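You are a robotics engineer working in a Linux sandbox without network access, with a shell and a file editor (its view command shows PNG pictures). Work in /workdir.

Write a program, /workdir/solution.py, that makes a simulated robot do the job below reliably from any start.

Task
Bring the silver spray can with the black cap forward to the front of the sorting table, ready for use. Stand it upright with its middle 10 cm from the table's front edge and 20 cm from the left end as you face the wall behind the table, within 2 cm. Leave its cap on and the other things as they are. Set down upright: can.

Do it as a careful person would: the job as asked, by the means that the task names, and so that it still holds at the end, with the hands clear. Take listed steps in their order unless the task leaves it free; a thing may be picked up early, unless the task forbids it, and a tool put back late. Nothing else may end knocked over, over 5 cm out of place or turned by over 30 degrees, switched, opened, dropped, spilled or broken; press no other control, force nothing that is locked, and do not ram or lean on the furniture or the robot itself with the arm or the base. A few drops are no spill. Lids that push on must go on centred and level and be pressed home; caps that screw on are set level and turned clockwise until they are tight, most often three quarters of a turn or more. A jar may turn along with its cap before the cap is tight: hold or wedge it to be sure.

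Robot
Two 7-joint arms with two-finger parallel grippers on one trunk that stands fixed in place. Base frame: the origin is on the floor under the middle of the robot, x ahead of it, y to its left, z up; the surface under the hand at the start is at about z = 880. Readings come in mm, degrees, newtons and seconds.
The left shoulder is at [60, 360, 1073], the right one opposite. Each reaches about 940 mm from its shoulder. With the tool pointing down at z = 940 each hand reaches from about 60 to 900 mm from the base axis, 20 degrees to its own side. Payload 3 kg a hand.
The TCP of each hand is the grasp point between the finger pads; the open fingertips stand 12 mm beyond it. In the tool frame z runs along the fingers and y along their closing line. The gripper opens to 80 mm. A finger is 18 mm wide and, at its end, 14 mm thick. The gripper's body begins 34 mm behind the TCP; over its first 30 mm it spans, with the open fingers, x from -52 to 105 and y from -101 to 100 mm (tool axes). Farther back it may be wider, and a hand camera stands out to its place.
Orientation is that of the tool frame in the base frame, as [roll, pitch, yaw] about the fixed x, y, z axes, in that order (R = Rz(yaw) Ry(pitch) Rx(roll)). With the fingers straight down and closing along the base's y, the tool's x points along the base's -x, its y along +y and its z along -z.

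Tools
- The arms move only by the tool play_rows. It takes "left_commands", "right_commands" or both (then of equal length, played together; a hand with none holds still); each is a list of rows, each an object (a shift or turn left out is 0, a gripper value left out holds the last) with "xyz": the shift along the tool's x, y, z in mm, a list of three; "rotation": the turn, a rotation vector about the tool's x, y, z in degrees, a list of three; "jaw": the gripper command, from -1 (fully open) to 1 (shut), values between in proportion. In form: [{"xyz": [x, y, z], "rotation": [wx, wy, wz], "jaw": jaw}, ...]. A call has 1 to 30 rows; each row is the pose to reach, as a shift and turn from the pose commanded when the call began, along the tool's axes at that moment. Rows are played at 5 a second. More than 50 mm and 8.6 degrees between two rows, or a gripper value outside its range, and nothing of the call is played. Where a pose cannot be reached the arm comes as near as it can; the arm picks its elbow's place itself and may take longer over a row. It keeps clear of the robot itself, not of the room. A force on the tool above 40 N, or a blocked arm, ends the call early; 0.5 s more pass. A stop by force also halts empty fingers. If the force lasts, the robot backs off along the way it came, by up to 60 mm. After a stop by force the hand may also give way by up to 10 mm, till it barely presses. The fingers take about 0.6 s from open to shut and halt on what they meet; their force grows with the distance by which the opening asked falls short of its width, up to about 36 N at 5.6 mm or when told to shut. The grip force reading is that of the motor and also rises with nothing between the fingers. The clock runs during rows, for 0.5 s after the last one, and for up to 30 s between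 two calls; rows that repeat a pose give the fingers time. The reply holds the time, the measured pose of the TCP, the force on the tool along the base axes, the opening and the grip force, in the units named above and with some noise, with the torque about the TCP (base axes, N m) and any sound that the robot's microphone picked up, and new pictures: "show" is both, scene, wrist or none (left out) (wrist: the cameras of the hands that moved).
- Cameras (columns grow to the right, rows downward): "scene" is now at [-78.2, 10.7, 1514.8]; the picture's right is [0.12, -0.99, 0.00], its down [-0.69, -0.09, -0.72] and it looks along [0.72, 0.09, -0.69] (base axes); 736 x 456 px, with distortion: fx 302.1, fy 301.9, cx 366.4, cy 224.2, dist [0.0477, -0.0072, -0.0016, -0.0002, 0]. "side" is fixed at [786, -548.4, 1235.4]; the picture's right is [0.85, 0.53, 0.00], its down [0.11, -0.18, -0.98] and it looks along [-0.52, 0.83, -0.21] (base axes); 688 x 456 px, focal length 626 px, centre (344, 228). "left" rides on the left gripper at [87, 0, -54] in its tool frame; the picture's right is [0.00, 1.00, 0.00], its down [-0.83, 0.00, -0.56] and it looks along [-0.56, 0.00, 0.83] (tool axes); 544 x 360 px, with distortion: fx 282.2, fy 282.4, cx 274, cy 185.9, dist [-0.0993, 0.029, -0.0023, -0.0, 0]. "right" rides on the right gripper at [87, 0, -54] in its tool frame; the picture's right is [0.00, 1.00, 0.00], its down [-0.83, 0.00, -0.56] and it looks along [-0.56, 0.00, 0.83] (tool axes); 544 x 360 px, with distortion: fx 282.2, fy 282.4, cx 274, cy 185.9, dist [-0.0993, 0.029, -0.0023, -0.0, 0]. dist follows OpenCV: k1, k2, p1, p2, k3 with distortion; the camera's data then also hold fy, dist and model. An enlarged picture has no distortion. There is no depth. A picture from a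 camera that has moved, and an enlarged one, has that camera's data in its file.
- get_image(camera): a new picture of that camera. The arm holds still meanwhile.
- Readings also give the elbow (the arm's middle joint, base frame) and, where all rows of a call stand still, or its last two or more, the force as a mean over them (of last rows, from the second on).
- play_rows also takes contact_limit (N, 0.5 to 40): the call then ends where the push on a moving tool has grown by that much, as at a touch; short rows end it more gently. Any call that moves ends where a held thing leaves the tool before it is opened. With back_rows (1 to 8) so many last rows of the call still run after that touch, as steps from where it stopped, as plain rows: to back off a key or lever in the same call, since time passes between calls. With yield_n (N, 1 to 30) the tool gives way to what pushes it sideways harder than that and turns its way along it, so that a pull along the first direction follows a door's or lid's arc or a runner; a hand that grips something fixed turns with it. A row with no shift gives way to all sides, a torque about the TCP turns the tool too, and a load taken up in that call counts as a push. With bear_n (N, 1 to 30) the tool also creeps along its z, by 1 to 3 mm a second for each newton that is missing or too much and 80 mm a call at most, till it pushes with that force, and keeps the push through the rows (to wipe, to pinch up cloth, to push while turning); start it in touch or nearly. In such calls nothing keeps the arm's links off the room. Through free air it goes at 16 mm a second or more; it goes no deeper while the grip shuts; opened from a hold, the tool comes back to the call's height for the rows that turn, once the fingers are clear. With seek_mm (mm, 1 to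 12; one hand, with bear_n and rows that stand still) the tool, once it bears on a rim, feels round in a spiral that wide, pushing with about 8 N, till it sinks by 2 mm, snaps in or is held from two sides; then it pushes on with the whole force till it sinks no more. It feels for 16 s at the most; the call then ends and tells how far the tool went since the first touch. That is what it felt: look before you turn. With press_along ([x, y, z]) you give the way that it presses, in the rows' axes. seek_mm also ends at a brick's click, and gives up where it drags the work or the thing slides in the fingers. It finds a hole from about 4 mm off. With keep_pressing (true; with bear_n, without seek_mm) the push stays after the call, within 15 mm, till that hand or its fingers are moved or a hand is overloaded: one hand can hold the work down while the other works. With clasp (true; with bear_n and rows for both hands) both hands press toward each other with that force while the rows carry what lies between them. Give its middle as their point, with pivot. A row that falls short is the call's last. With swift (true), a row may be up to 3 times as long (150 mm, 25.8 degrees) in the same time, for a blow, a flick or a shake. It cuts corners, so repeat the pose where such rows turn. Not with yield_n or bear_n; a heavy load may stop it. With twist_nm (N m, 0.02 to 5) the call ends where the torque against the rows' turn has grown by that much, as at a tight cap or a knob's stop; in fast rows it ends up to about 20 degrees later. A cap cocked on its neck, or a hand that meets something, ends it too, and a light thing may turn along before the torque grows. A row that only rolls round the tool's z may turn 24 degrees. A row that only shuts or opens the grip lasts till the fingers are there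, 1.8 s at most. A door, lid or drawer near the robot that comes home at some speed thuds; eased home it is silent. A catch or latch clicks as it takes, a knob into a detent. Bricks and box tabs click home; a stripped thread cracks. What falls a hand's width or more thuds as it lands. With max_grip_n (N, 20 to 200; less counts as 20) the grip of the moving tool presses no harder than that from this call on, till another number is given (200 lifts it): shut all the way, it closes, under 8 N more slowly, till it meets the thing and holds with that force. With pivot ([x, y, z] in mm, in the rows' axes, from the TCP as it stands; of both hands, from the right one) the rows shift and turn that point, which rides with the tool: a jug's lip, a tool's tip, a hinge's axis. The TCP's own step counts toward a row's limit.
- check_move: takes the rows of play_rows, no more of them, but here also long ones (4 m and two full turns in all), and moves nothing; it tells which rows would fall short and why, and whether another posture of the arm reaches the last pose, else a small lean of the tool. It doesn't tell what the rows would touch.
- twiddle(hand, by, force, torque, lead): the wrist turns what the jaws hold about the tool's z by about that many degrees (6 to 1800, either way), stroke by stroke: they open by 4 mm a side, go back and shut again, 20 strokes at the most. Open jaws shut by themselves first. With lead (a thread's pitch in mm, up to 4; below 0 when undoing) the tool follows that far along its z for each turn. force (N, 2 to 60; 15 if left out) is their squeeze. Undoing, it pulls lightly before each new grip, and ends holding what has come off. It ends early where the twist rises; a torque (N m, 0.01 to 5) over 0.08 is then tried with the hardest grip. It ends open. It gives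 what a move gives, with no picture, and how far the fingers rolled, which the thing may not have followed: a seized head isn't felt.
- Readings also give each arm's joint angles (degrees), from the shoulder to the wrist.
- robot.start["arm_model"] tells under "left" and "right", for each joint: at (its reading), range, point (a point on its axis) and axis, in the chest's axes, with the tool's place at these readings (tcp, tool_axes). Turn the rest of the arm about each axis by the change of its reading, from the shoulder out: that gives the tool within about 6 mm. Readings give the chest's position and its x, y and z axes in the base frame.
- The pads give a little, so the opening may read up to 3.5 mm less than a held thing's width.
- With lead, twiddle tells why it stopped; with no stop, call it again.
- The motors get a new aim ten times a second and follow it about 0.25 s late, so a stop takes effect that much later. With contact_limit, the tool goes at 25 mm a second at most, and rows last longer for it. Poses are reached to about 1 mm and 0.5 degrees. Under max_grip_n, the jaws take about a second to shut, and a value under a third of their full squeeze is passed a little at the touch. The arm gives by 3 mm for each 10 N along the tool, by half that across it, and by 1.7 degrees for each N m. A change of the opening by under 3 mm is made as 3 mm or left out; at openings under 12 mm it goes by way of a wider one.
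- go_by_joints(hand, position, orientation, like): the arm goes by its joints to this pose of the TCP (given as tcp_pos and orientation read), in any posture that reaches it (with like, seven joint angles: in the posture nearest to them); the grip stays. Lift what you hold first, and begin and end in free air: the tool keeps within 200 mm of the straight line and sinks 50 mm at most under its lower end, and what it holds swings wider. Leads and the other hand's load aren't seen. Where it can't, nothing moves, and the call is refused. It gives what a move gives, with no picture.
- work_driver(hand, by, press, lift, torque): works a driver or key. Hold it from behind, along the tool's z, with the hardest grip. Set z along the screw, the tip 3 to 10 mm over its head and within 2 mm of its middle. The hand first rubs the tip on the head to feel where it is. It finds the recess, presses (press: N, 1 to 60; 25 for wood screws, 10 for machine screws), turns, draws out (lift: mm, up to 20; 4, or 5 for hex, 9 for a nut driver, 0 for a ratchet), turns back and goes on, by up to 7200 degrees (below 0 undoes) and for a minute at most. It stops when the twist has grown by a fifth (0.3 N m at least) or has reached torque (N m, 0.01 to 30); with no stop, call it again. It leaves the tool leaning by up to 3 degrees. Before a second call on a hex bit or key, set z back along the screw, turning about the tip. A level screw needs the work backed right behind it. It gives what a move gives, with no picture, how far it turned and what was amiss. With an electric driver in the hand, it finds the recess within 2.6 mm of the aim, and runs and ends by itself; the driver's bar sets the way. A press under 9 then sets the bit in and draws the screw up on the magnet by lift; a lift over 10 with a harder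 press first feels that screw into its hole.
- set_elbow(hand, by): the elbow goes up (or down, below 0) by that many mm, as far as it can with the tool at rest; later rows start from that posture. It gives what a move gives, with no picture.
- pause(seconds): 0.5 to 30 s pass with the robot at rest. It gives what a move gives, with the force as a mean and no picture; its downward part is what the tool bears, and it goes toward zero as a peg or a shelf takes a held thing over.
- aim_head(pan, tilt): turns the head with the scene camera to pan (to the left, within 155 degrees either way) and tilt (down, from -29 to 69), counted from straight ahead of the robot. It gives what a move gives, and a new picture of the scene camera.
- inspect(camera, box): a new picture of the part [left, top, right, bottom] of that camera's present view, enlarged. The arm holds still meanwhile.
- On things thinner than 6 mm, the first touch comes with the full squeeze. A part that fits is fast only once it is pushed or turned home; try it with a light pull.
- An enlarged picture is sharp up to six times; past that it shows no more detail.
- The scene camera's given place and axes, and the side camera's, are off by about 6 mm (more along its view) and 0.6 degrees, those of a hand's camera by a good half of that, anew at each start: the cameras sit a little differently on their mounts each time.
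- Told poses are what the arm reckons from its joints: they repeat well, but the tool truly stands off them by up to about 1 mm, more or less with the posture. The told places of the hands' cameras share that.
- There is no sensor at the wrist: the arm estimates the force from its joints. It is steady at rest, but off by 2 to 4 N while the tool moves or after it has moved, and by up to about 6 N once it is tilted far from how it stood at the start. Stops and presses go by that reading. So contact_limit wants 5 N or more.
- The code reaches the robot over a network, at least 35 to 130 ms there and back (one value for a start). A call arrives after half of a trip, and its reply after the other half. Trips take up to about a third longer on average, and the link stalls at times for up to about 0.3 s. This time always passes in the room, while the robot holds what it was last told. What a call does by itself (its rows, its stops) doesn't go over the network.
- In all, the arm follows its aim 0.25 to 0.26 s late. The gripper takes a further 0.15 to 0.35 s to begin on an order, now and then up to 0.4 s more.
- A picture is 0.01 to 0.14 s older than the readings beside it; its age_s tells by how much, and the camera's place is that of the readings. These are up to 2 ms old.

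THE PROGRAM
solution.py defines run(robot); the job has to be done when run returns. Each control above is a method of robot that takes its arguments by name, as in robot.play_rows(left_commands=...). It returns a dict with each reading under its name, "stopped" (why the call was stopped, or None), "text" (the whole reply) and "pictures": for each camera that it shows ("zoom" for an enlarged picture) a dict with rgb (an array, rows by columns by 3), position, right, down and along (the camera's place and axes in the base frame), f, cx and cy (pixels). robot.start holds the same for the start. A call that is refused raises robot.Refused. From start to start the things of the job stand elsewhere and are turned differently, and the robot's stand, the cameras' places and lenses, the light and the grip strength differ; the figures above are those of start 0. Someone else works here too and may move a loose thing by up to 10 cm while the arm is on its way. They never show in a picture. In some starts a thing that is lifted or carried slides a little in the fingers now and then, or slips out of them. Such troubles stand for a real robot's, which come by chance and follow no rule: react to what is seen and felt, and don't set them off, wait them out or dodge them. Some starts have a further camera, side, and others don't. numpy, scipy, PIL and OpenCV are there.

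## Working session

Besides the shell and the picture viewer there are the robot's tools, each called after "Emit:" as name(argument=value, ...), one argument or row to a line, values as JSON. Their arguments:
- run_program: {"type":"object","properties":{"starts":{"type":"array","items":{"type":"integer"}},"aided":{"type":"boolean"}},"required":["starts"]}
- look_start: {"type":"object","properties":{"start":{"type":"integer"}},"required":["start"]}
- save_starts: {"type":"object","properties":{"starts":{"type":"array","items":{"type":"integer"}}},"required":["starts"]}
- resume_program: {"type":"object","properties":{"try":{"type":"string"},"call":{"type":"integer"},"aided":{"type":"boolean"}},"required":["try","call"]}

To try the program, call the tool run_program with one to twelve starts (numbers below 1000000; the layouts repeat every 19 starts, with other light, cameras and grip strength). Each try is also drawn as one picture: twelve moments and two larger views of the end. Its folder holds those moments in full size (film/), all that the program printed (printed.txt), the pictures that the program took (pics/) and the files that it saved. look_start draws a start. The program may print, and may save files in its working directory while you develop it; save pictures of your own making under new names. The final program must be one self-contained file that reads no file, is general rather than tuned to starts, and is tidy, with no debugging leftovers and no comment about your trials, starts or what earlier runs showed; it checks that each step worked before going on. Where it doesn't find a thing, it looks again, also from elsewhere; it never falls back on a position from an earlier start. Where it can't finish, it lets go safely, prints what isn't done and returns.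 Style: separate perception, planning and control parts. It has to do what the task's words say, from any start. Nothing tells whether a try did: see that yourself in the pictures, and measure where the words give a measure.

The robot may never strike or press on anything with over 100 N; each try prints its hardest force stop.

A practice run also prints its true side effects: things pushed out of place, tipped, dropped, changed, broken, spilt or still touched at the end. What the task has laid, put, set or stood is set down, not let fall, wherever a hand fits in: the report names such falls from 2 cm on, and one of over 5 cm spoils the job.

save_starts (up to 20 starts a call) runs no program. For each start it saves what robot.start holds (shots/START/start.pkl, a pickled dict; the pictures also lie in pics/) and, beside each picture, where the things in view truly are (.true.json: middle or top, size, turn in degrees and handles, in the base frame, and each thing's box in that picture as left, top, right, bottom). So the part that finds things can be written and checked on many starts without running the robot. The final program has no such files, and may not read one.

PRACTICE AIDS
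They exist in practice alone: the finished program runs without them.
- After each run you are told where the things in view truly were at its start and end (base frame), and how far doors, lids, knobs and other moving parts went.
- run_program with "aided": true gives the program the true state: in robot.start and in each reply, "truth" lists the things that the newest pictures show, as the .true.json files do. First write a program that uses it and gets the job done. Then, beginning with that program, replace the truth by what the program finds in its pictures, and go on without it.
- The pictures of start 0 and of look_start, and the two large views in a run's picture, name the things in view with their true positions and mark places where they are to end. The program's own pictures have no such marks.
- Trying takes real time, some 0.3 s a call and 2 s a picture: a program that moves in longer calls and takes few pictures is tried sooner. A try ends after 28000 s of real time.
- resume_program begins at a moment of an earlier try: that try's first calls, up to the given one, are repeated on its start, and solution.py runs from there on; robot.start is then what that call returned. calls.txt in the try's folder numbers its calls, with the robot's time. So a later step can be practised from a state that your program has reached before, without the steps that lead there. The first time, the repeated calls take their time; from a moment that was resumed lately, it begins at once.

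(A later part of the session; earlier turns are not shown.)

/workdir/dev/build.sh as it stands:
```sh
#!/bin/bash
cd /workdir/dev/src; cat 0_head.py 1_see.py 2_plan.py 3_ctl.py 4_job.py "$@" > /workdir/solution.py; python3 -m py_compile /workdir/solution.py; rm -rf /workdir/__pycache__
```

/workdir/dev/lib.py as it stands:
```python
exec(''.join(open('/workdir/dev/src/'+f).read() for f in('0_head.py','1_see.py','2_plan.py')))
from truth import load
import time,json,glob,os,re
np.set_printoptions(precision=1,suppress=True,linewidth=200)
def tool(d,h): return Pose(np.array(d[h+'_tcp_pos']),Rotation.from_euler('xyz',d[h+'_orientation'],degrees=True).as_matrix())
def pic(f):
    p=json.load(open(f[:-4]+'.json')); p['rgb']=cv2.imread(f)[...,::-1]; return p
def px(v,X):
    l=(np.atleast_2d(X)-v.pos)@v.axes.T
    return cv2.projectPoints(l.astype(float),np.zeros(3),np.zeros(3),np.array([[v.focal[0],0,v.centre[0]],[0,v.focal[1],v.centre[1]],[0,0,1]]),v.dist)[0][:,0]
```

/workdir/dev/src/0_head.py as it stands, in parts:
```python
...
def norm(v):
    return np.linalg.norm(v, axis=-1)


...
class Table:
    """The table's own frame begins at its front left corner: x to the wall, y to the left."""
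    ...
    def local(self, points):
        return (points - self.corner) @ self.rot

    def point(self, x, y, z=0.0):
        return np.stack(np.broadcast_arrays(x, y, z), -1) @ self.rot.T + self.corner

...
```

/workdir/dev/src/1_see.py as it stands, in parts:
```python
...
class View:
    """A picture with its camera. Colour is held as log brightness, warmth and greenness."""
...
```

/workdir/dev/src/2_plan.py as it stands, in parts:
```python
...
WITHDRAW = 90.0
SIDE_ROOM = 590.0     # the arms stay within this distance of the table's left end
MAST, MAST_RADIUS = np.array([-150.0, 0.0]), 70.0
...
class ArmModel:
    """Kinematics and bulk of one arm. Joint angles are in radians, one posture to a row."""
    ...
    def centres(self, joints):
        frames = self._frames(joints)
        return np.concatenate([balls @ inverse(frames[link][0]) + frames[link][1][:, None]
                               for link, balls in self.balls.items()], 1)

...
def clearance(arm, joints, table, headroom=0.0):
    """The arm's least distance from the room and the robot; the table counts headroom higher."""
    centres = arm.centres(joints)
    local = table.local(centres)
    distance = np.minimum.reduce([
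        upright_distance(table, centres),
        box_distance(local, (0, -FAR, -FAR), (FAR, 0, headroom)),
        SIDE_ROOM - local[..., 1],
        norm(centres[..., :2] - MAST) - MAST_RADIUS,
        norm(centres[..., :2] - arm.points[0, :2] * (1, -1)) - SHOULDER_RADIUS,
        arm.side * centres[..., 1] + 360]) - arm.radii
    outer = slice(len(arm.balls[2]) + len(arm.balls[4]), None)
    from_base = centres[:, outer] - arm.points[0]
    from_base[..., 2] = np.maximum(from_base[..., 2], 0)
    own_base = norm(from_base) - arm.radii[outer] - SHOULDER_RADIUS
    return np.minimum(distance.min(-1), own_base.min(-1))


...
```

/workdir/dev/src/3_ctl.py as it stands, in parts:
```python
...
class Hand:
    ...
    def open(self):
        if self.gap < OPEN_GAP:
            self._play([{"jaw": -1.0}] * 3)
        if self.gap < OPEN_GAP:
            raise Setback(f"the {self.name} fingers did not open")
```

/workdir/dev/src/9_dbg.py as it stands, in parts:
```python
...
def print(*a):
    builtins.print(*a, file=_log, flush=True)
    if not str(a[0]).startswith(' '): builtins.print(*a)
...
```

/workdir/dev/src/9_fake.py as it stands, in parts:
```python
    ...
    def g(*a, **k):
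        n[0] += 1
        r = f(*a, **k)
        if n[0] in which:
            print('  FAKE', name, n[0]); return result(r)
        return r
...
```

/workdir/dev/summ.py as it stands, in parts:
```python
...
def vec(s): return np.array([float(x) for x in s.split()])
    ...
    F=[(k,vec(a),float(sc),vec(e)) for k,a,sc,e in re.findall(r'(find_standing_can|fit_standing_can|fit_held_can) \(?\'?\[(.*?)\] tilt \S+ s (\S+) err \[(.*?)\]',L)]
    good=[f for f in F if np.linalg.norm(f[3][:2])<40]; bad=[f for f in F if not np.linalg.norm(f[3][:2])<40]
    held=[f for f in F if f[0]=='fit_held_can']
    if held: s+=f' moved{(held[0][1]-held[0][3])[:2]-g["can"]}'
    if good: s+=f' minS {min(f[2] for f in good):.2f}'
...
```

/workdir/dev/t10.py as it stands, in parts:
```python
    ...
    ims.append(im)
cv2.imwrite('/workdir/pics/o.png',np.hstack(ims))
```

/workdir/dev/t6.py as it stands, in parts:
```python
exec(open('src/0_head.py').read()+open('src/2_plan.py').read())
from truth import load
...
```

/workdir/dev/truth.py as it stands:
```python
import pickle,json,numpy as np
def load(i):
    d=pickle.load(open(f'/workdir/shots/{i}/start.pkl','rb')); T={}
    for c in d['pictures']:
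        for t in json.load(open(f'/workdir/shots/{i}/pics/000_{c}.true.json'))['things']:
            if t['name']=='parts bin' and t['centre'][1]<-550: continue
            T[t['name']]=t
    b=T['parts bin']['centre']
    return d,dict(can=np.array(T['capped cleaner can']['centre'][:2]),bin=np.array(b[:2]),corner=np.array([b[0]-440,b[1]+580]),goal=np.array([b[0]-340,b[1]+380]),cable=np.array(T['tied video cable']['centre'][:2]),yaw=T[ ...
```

```bash
cd /workdir/dev; python3 summ.py 013; for s in 2 9 18; do grep -E "rough|measure_|find_st" ../runs/013_start$s/log.txt | grep -v FAKE | head -20 | cut -c1-130; echo; done
```

```text
     2 L2  corner[ 2. -2.] -0.11 d637 b279 -431 moved[0. 0.] minS 0.06 falseS 0.16 clr 29 off 13 tilt 1 slides 1 END[ 2. -3.] the can is not where it was seen before. | FAKE moved. | FAKE moved. | the can is not seen in the fingers.
     6 L6  corner[-0. -1.] -0.17 d635 b281 -431 moved[0. 0.] minS 0.63 falseS 0.03 clr 27 off 14 tilt 1 slides 2 END[ 1. -2.] the can is not where it was seen before. | FAKE moved. | FAKE moved. | the can is not seen in the fingers.
     9 L9  corner[ 1. -0.] 0.22 d637 b279 -435 moved[0. 0.] minS 0.59 falseS 0.32 clr 51 off 10 tilt 1 slides 0 END[-1. -3.] the can is not where it was seen before. | FAKE moved. | FAKE moved. | the can is not seen in the fingers.
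    14 L14 corner[-5. -3.] 0.04 d627 b277 -433 moved[0. 0.] minS 0.59 falseS 0.00 clr 43 off 7 tilt 1 slides 2 END[-4. -4.] the can is not where it was seen before. | FAKE moved. | FAKE moved. | the can is not seen in the fingers.
    17 L17 corner[-2. -1.] -0.20 d638 b283 -429 moved[0. 0.] minS 0.71 falseS 0.00 clr 43 off 12 tilt 1 slides 0 END[-4. -1.] the can is not where it was seen before. | FAKE moved. | FAKE moved. | the can is not seen in the fingers.
    18 L18 corner[-2.  0.] 0.35 d633 b277 -433 moved[-1.  0.] minS 0.69 falseS 0.00 clr 46 off 31 tilt 3 slides 1 END[2. 1.] the can is not where it was seen before. | FAKE moved. | FAKE moved. | the can is not seen in the fingers.
  rough_table [240.1 195.  880. ] -1.00 deg depth inf bins inf -inf
  rough_table [239.3 196.  880. ] -1.00 deg depth inf bins inf -inf
  rough_table [240.1 196.2 880. ] -1.00 deg depth inf bins inf -inf
  measure_corner [238.1 197.1 880. ] 0.61 deg depth inf bins inf -inf
  measure_corner [242.  197.4 880. ] 0.16 deg depth inf bins inf -inf
  measure_corner [242.  197.8 880. ] -0.11 deg depth inf bins inf -inf
  measure_surroundings [242.  197.8 880. ] -0.11 deg depth 639 bins 279 -431
  measure_surroundings [242.  197.8 880. ] -0.11 deg depth 638 bins 281 -433
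  measure_surroundings [242.  197.8 880. ] -0.11 deg depth 636 bins 279 -431
  measure_surroundings [242.  197.8 880. ] -0.11 deg depth 637 bins 279 -431
  find_standing_can [ 803.3 -160.5  962.5] tilt 0.0 s 0.72 err [ 4.3 -1.5  0.5] truetilt 0
  find_standing_can [ 800.3 -167.8  962.5] tilt 0.0 s 0.76 err [ 1.3 -8.8  0.5] truetilt 0
  find_standing_can [ 800.5 -160.5  962.5] tilt 0.0 s 0.74 err [ 1.5 -1.5  0.5] truetilt 0
  find_standing_can [ 802.3 -162.   962.5] tilt 0.0 s 0.78 err [ 3.3 -3.   0.5] truetilt 0
  find_standing_can [729.  -87.9 962.5] tilt 0.0 s 0.16 err [-70.   71.1   0.5] truetilt 0
  find_standing_can [ 803.  -160.5  962.5] tilt 0.0 s 0.72 err [ 4.  -1.5  0.5] truetilt 0
  find_standing_can [ 799.4 -168.1  962.5] tilt 0.0 s 0.78 err [ 0.4 -9.1  0.5] truetilt 0
  find_standing_can [ 799.4 -169.6  962.5] tilt 0.0 s 0.80 err [  0.4 -10.6   0.5] truetilt 0
  find_standing_can [ 799.1 -167.9  962.5] tilt 0.0 s 0.77 err [ 0.1 -8.9  0.5] truetilt 0
  find_standing_can [ 798.8 -158.9  962.5] tilt 0.0 s 0.78 err [-0.2  0.1  0.5] truetilt 0

  rough_table [331.8 239.1 880. ] 1.00 deg depth inf bins inf -inf
  rough_table [336.3 250.9 880. ] -1.00 deg depth inf bins inf -inf
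  rough_table [331.8 239.  880. ] 1.00 deg depth inf bins inf -inf
  measure_corner [339.3 248.7 880. ] 0.62 deg depth inf bins inf -inf
  measure_corner [339.6 247.8 880. ] 0.63 deg depth inf bins inf -inf
  measure_corner [341.1 249.5 880. ] 0.22 deg depth inf bins inf -inf
  measure_surroundings [341.1 249.5 880. ] 0.22 deg depth 640 bins 281 -433
  measure_surroundings [341.1 249.5 880. ] 0.22 deg depth 636 bins 279 -435
  measure_surroundings [341.1 249.5 880. ] 0.22 deg depth 638 bins 281 -435
  measure_surroundings [341.1 249.5 880. ] 0.22 deg depth 637 bins 279 -435
  find_standing_can [726.7  63.9 962.5] tilt 0.0 s 0.32 err [-60.3 -40.1   0.5] truetilt 0
  find_standing_can [799.8 101.6 962.5] tilt 0.0 s 0.77 err [12.8 -2.4  0.5] truetilt 0
  find_standing_can [789.2 106.5 962.5] tilt 0.0 s 0.78 err [2.2 2.5 0.5] truetilt 0
  find_standing_can [790.4 105.2 962.5] tilt 0.0 s 0.78 err [3.4 1.2 0.5] truetilt 0
  find_standing_can [789.4 105.  962.5] tilt 0.0 s 0.81 err [2.4 1.  0.5] truetilt 0
  find_standing_can [726.   64.3 962.5] tilt 0.0 s 0.29 err [-61.  -39.7   0.5] truetilt 0
  find_standing_can [798.2 101.3 962.5] tilt 0.0 s 0.79 err [11.2 -2.7  0.5] truetilt 0
  find_standing_can [798.6  99.6 962.5] tilt 0.0 s 0.79 err [11.6 -4.4  0.5] truetilt 0
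  find_standing_can [798.  101.3 962.5] tilt 0.0 s 0.79 err [11.  -2.7  0.5] truetilt 0
  find_standing_can [789.6 107.7 962.5] tilt 0.0 s 0.80 err [2.6 3.7 0.5] truetilt 0

  rough_table [339.7 160.7 880. ] 1.00 deg depth inf bins inf -inf
  rough_table [328.3 170.  880. ] -1.00 deg depth inf bins inf -inf
  rough_table [344.2 170.4 880. ] -1.00 deg depth inf bins inf -inf
  measure_corner [337.7 148.9 880. ] 0.85 deg depth inf bins inf -inf
  measure_corner [338.1 148.3 880. ] 0.76 deg depth inf bins inf -inf
  measure_corner [338.4 150.2 880. ] 0.35 deg depth inf bins inf -inf
  measure_surroundings [338.4 150.2 880. ] 0.35 deg depth 635 bins 281 -433
  measure_surroundings [338.4 150.2 880. ] 0.35 deg depth 634 bins 279 -429
  measure_surroundings [338.4 150.2 880. ] 0.35 deg depth 636 bins 281 -433
  measure_surroundings [338.4 150.2 880. ] 0.35 deg depth 633 bins 277 -433
  find_standing_can [ 753.5 -210.9  962.5] tilt 0.0 s 0.79 err [-1.5  1.1  0.5] truetilt 0
  find_standing_can [ 768.7 -200.1  962.5] tilt 0.0 s 0.77 err [13.7 11.9  0.5] truetilt 0
  find_standing_can [ 755.1 -211.6  962.5] tilt 0.0 s 0.76 err [0.1 0.4 0.5] truetilt 0
  find_standing_can [ 754.9 -210.5  962.5] tilt 0.0 s 0.78 err [-0.1  1.5  0.5] truetilt 0
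  find_standing_can [ 756.3 -210.4  962.5] tilt 0.0 s 0.82 err [1.3 1.6 0.5] truetilt 0
  find_standing_can [ 753.5 -210.8  962.5] tilt 0.0 s 0.79 err [-1.5  1.2  0.5] truetilt 0
  find_standing_can [ 768.2 -200.5  962.5] tilt 0.0 s 0.79 err [13.2 11.5  0.5] truetilt 0
  find_standing_can [ 741.3 -197.4  962.5] tilt 0.0 s 0.80 err [-13.7  14.6   0.5] truetilt 0
  find_standing_can [ 768.2 -200.4  962.5] tilt 0.0 s 0.79 err [13.2 11.6  0.5] truetilt 0
  find_standing_can [ 755.8 -215.5  962.5] tilt 0.0 s 0.77 err [ 0.8 -3.5  0.5] truetilt 0
```

View /workdir/runs/013_start2/film.png

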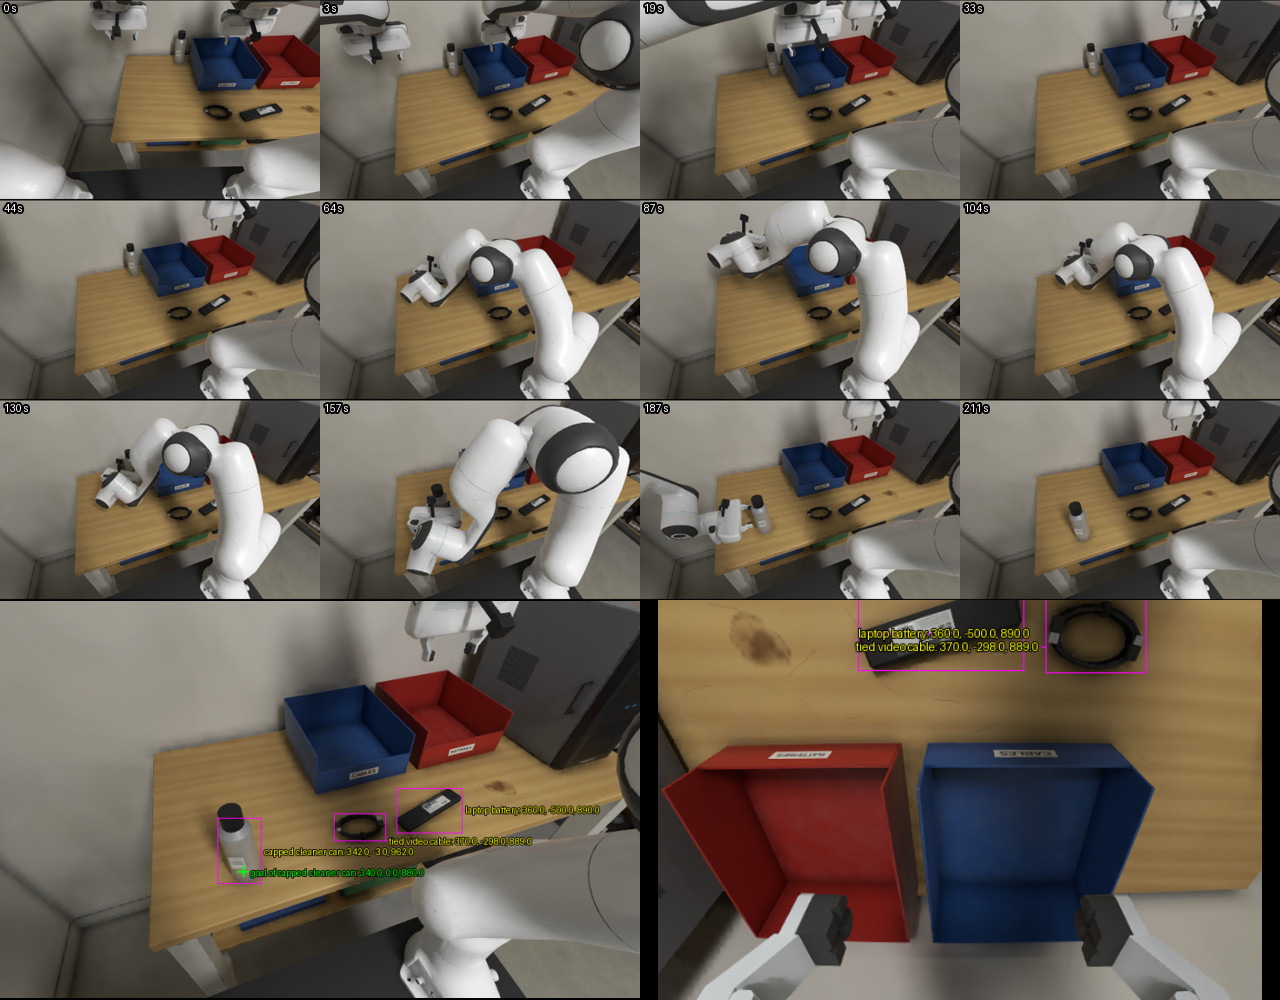

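```bash
cd /workdir/dev; cat > t14.py <<'E'
from lib import *
fs=sorted(glob.glob('/workdir/runs/013_start2/pics/*scene.png'))
ims=[]
for f in (fs[3],fs[-2]):
    p=pic(f); v=View(p); T=Table(np.array([240,200,880.]),0.)
    x,y=np.meshgrid(np.arange(700,-100,-2.),np.arange(100,-1500,-2.),indexing='ij')
    u=px(v,T.point(x,y).reshape(-1,3)).reshape(*x.shape,2).astype(np.float32)
    im=cv2.remap(np.ascontiguousarray(p['rgb'][...,::-1]),u[...,0],u[...,1],cv2.INTER_LINEAR)
    for yy in range(0,-1500,-200): cv2.line(im,((100-yy)//2,0),((100-yy)//2,400),(0,255,0),1); cv2.putText(im,str(yy),((100-yy)//2,395),0,.4,(0,255,255),1)
    ims.append(im)
cv2.imwrite('/workdir/pics/o.png',np.hstack(ims))
E
python3 t14.py; cat > t15.py <<'E'
from lib import *
worst=[]
for d in sorted(glob.glob('/workdir/runs/0*_start*')):
    if not os.path.exists(d+'/log.txt'): continue
    n=int(d.split('start')[-1]); s,g=load(n%19); a=ArmModel(s,'right')
    J=np.radians([[float(x) for x in j.split()] for j in re.findall(r' r [RJ] \[.*?\] \[(.*?)\]',open(d+'/log.txt').read())])
    if len(J): worst.append((round(((a.centres(J)[...,1]-a.radii).min()-g['corner'][1])),d[14:]))
print(sorted(worst)[:12])
E
python3 t15.py
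```

```text
[(-828, '009_start49'), (-827, '010_start1111'), (-827, '012_start47'), (-826, '009_start47'), (-824, '013_start9'), (-823, '010_start505'), (-823, '011_start2004'), (-823, '011_start2006'), (-780, '009_start42'), (-779, '011_start2011'), (-777, '007_start2'), (-777, '013_start2')]
```

View /workdir/pics/o.png

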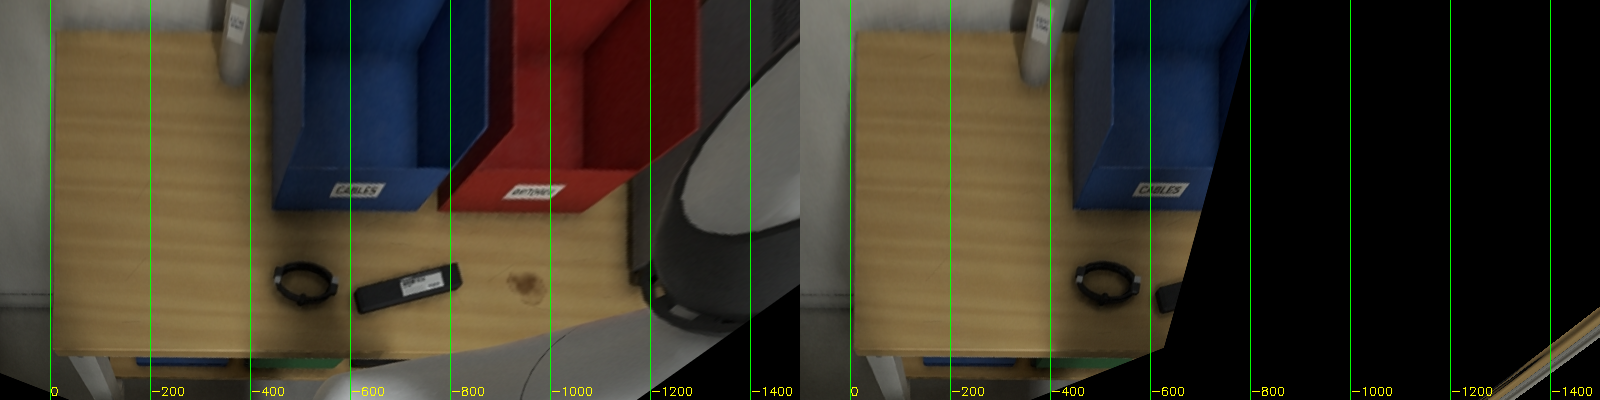

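```bash
cd /workdir/dev; python3 - <<'E'
def sub(f,a,b):
    s=open(f).read(); assert s.count(a)==1,(f,a,s.count(a)); open(f,'w').write(s.replace(a,b))
f='src/2_plan.py'
sub(f,"SIDE_ROOM = 590.0     # the arms stay within this distance of the table's left end","LEFT_ROOM = 590.0     # the arms keep within these distances of the table's left end\nRIGHT_ROOM = 1080.0")
sub(f,"        SIDE_ROOM - local[..., 1],\n","        LEFT_ROOM - local[..., 1],\n        RIGHT_ROOM + local[..., 1],\n")
f='summ.py'
sub(f,"""    good=[f for f in F if np.linalg.norm(f[3][:2])<40]; bad=[f for f in F if not np.linalg.norm(f[3][:2])<40]""","""    good=[f for f in F if f[2]>.45]; bad=[f for f in F if f[2]<=.45]""")
sub(f,"(held[0][1]-held[0][3])[:2]","held[0][1][:2]")
sub(f,"""    e=re.findall(r'END .*array\\(\\[(.*?)\\]',L)
    if e: s+=f' END{vec(e[0].replace(","," "))[:2]-g["goal"]}'
""","""    if good: s+=f' lastseen{good[-1][1][:2]-g["goal"]}'
""")
E
./build.sh 9_dbg.py
```

```text
(no output)
```

Emit:
run_program(
  starts=[4001,4002,4003,4004,4005,4006,4007,4008,4009,4010,4011,4012],
)

```text
start 4001: the program ran to its end; ended at 100 s after 79 calls; force stops 0; side effects: none; picture: runs/014_start4001/film.png
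truly, at the start (base frame, mm): capped cleaner can middle [703.0, -58.0, 962.0], turned 23.0 degrees; sorting table top [610.0, -450.0, 880.0], turned 180.0 degrees; can cap middle [703.0, -58.0, 1063.0], turned 23.0 degrees; tied video cable middle [420.0, -107.0, 889.0], turned -100.0 degrees; parts bin middle [730.0, -330.0, 950.0], turned -90.0 degrees; laptop battery middle [410.0, -450.0, 890.0], turned -75.0 degrees
truly, at the end (base frame, mm): capped cleaner can middle [387.0, 49.0, 962.0], turned -30.0 degrees; laptop battery middle [410.0, -450.0, 890.0], turned -75.0 degrees
Setback: the can has slid in the fingers.
Done: the can stands 2 mm from its place, with its cap on.
END [387.3  48.  880. ] (array([nan, nan, nan]), None)

start 4002: the program ran to its end; ended at 87 s after 75 calls; force stops 0; side effects: none; picture: runs/014_start4002/film.png
truly, at the start (base frame, mm): capped cleaner can middle [622.0, 46.0, 962.0], turned 4.0 degrees; sorting table top [610.0, -500.0, 880.0], turned 180.0 degrees; can cap middle [622.0, 46.0, 1063.0], turned 4.0 degrees; parts bin middle [730.0, -380.0, 950.0], turned -90.0 degrees; tied video cable middle [420.0, -120.0, 889.0], turned -100.0 degrees
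truly, at the end (base frame, mm): capped cleaner can middle [386.0, -1.0, 962.0], turned 5.0 degrees; laptop battery middle [410.0, -500.0, 890.0], turned -75.0 degrees
Setback: the can has slid in the fingers.
Done: the can stands 1 mm from its place, with its cap on.
END [387.6  -1.1 880. ] (array([nan, nan, nan]), None)

start 4003: the program ran to its end; ended at 119 s after 102 calls; force stops 0; side effects: none; picture: runs/014_start4003/film.png
truly, at the start (base frame, mm): capped cleaner can middle [706.0, -165.0, 962.0], turned 139.0 degrees; sorting table top [610.0, -500.0, 880.0], turned -180.0 degrees; can cap middle [706.0, -165.0, 1063.0], turned 139.0 degrees; parts bin middle [730.0, -380.0, 950.0], turned -90.0 degrees; tied video cable middle [420.0, -304.0, 889.0], turned -100.0 degrees; laptop battery middle [410.0, -500.0, 890.0], turned -75.0 degrees
truly, at the end (base frame, mm): capped cleaner can middle [389.0, -3.0, 962.0], turned 110.0 degrees; laptop battery middle [410.0, -500.0, 890.0], turned -75.0 degrees; tied video cable middle [420.0, -304.0, 889.0], turned -100.0 degrees
Setback: the can has slid in the fingers.
Setback: the can has slid in the fingers.
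Done: the can stands 3 mm from its place, with its cap on.
END [389.3  -2.  880. ] (array([nan, nan, nan]), None)

start 4004: the program ran to its end; ended at 56 s after 47 calls; force stops 0; side effects: none; picture: runs/014_start4004/film.png
truly, at the start (base frame, mm): capped cleaner can middle [463.0, 117.0, 962.0], turned -115.0 degrees; sorting table top [560.0, -500.0, 880.0], turned 180.0 degrees; can cap middle [463.0, 117.0, 1063.0], turned -115.0 degrees; parts bin middle [680.0, -380.0, 950.0], turned -90.0 degrees; tied video cable middle [315.0, -220.0, 889.0], turned -100.0 degrees
truly, at the end (base frame, mm): capped cleaner can middle [339.0, 0.0, 962.0], turned -115.0 degrees; laptop battery middle [360.0, -500.0, 890.0], turned -75.0 degrees
Done: the can stands 1 mm from its place, with its cap on.
END [339.8   0.1 880. ] (array([nan, nan, nan]), None)

start 4005: the program ran to its end; ended at 52 s after 42 calls; force stops 0; side effects: none; picture: runs/014_start4005/film.png
truly, at the start (base frame, mm): capped cleaner can middle [451.0, 17.0, 962.0], turned -173.0 degrees; can cap middle [451.0, 17.0, 1063.0], turned -173.0 degrees; parts bin middle [730.0, -380.0, 950.0], turned -90.0 degrees; tied video cable middle [350.0, -220.0, 889.0], turned -100.0 degrees; laptop battery middle [410.0, -500.0, 890.0], turned -75.0 degrees
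truly, at the end (base frame, mm): capped cleaner can middle [388.0, -2.0, 962.0], turned -173.0 degrees; laptop battery middle [410.0, -500.0, 890.0], turned -75.0 degrees
Done: the can stands 1 mm from its place, with its cap on.
END [388.7  -1.4 880. ] (array([nan, nan, nan]), None)

start 4006: the program ran to its end; ended at 76 s after 65 calls; force stops 0; side effects: none; picture: runs/014_start4006/film.png
truly, at the start (base frame, mm): capped cleaner can middle [876.0, -48.0, 962.0], turned -77.0 degrees; sorting table top [610.0, -500.0, 880.0], turned -180.0 degrees; parts bin middle [730.0, -380.0, 950.0], turned -90.0 degrees; tied video cable middle [420.0, -302.0, 889.0], turned -100.0 degrees; can cap middle [876.0, -48.0, 1063.0], turned -77.0 degrees; laptop battery middle [410.0, -500.0, 890.0], turned -75.0 degrees
truly, at the end (base frame, mm): capped cleaner can middle [388.0, -1.0, 962.0], turned -77.0 degrees; sorting table top [610.0, -500.0, 880.0], turned -180.0 degrees; laptop battery middle [410.0, -500.0, 890.0], turned -75.0 degrees; tied video cable middle [420.0, -302.0, 889.0], turned -100.0 degrees
Done: the can stands 3 mm from its place, with its cap on.
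END [388.4  -0.5 880. ] (array([nan, nan, nan]), None)

start 4007: the program ran to its end; ended at 57 s after 50 calls; force stops 0; side effects: none; picture: runs/014_start4007/film.png
truly, at the start (base frame, mm): capped cleaner can middle [591.0, -211.0, 962.0], turned -146.0 degrees; sorting table top [660.0, -550.0, 880.0], turned -180.0 degrees; can cap middle [591.0, -211.0, 1063.0], turned -146.0 degrees; laptop battery middle [460.0, -550.0, 890.0], turned -75.0 degrees; tied video cable middle [392.0, -270.0, 889.0], turned -100.0 degrees; parts bin middle [780.0, -430.0, 950.0], turned -90.0 degrees
truly, at the end (base frame, mm): capped cleaner can middle [442.0, -51.0, 962.0], turned -131.0 degrees; sorting table top [660.0, -550.0, 880.0], turned -180.0 degrees; laptop battery middle [460.0, -550.0, 890.0], turned -75.0 degrees; tied video cable middle [392.0, -270.0, 889.0], turned -100.0 degrees
Done: the can stands 4 mm from its place, with its cap on.
END [438.9 -50.9 880. ] (array([nan, nan, nan]), None)

start 4008: the program ran to its end; ended at 69 s after 59 calls; force stops 0; side effects: none; picture: runs/014_start4008/film.png
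truly, at the start (base frame, mm): capped cleaner can middle [755.0, -212.0, 962.0], turned 93.0 degrees; can cap middle [755.0, -212.0, 1063.0], turned 93.0 degrees; laptop battery middle [460.0, -550.0, 890.0], turned -75.0 degrees; parts bin middle [780.0, -430.0, 950.0], turned -90.0 degrees; tied video cable middle [470.0, -181.0, 889.0], turned -100.0 degrees
truly, at the end (base frame, mm): capped cleaner can middle [436.0, -50.0, 962.0], turned 79.0 degrees; laptop battery middle [460.0, -550.0, 890.0], turned -75.0 degrees
Done: the can stands 2 mm from its place, with its cap on.
END [438.6 -49.7 880. ] (array([nan, nan, nan]), None)

start 4009: the program ran to its end; ended at 51 s after 44 calls; force stops 0; side effects: none; picture: runs/014_start4009/film.png
truly, at the start (base frame, mm): capped cleaner can middle [520.0, 29.0, 962.0], turned -82.0 degrees; can cap middle [520.0, 29.0, 1063.0], turned -82.0 degrees; tied video cable middle [470.0, -253.0, 889.0], turned -100.0 degrees; parts bin middle [780.0, -380.0, 950.0], turned -90.0 degrees; laptop battery middle [460.0, -500.0, 890.0], turned -75.0 degrees
truly, at the end (base frame, mm): capped cleaner can middle [438.0, -1.0, 962.0], turned -82.0 degrees; laptop battery middle [460.0, -500.0, 890.0], turned -75.0 degrees; tied video cable middle [470.0, -253.0, 889.0], turned -100.0 degrees
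Done: the can stands 1 mm from its place, with its cap on.
END [438.2  -1.  880. ] (array([nan, nan, nan]), None)

start 4010: the program ran to its end; ended at 67 s after 54 calls; force stops 0; side effects: none; picture: runs/014_start4010/film.png
truly, at the start (base frame, mm): capped cleaner can middle [651.0, 23.0, 962.0], turned -1.0 degrees; can cap middle [651.0, 23.0, 1063.0], turned -1.0 degrees; tied video cable middle [452.0, -270.0, 889.0], turned -100.0 degrees; parts bin middle [730.0, -430.0, 950.0], turned -90.0 degrees; laptop battery middle [410.0, -550.0, 890.0], turned -75.0 degrees
truly, at the end (base frame, mm): capped cleaner can middle [388.0, -53.0, 962.0], turned 0.0 degrees; laptop battery middle [410.0, -550.0, 890.0], turned -75.0 degrees; tied video cable middle [452.0, -270.0, 889.0], turned -100.0 degrees
Done: the can stands 1 mm from its place, with its cap on.
END [389.  -51.5 880. ] (array([nan, nan, nan]), None)

start 4011: the program ran to its end; ended at 76 s after 64 calls; force stops 0; side effects: none; picture: runs/014_start4011/film.png
truly, at the start (base frame, mm): capped cleaner can middle [799.0, -159.0, 962.0], turned -113.0 degrees; tied video cable middle [370.0, -298.0, 889.0], turned -100.0 degrees; laptop battery middle [360.0, -500.0, 890.0], turned -75.0 degrees; parts bin middle [680.0, -380.0, 950.0], turned -90.0 degrees; can cap middle [799.0, -159.0, 1063.0], turned -113.0 degrees
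truly, at the end (base frame, mm): capped cleaner can middle [344.0, -2.0, 962.0], turned 178.0 degrees; sorting table top [560.0, -500.0, 880.0], turned -180.0 degrees; laptop battery middle [360.0, -500.0, 890.0], turned -75.0 degrees; tied video cable middle [370.0, -298.0, 889.0], turned -100.0 degrees
Done: the can stands 3 mm from its place, with its cap on.
END [341.8   0.7 880. ] (array([nan, nan, nan]), None)

start 4012: the program ran to its end; ended at 54 s after 45 calls; force stops 0; side effects: none; picture: runs/014_start4012/film.png
truly, at the start (base frame, mm): capped cleaner can middle [451.0, -18.0, 962.0], turned -148.0 degrees; sorting table top [610.0, -550.0, 880.0], turned -180.0 degrees; can cap middle [451.0, -18.0, 1063.0], turned -148.0 degrees; tied video cable middle [420.0, -179.0, 889.0], turned -100.0 degrees; parts bin middle [730.0, -430.0, 950.0], turned -90.0 degrees; laptop battery middle [410.0, -550.0, 890.0], turned -75.0 degrees
truly, at the end (base frame, mm): capped cleaner can middle [391.0, -51.0, 962.0], turned -148.0 degrees; sorting table top [610.0, -550.0, 880.0], turned -180.0 degrees; laptop battery middle [410.0, -550.0, 890.0], turned -75.0 degrees
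Done: the can stands 4 mm from its place, with its cap on.
END [387.9 -51.4 880. ] (array([nan, nan, nan]), None)
```

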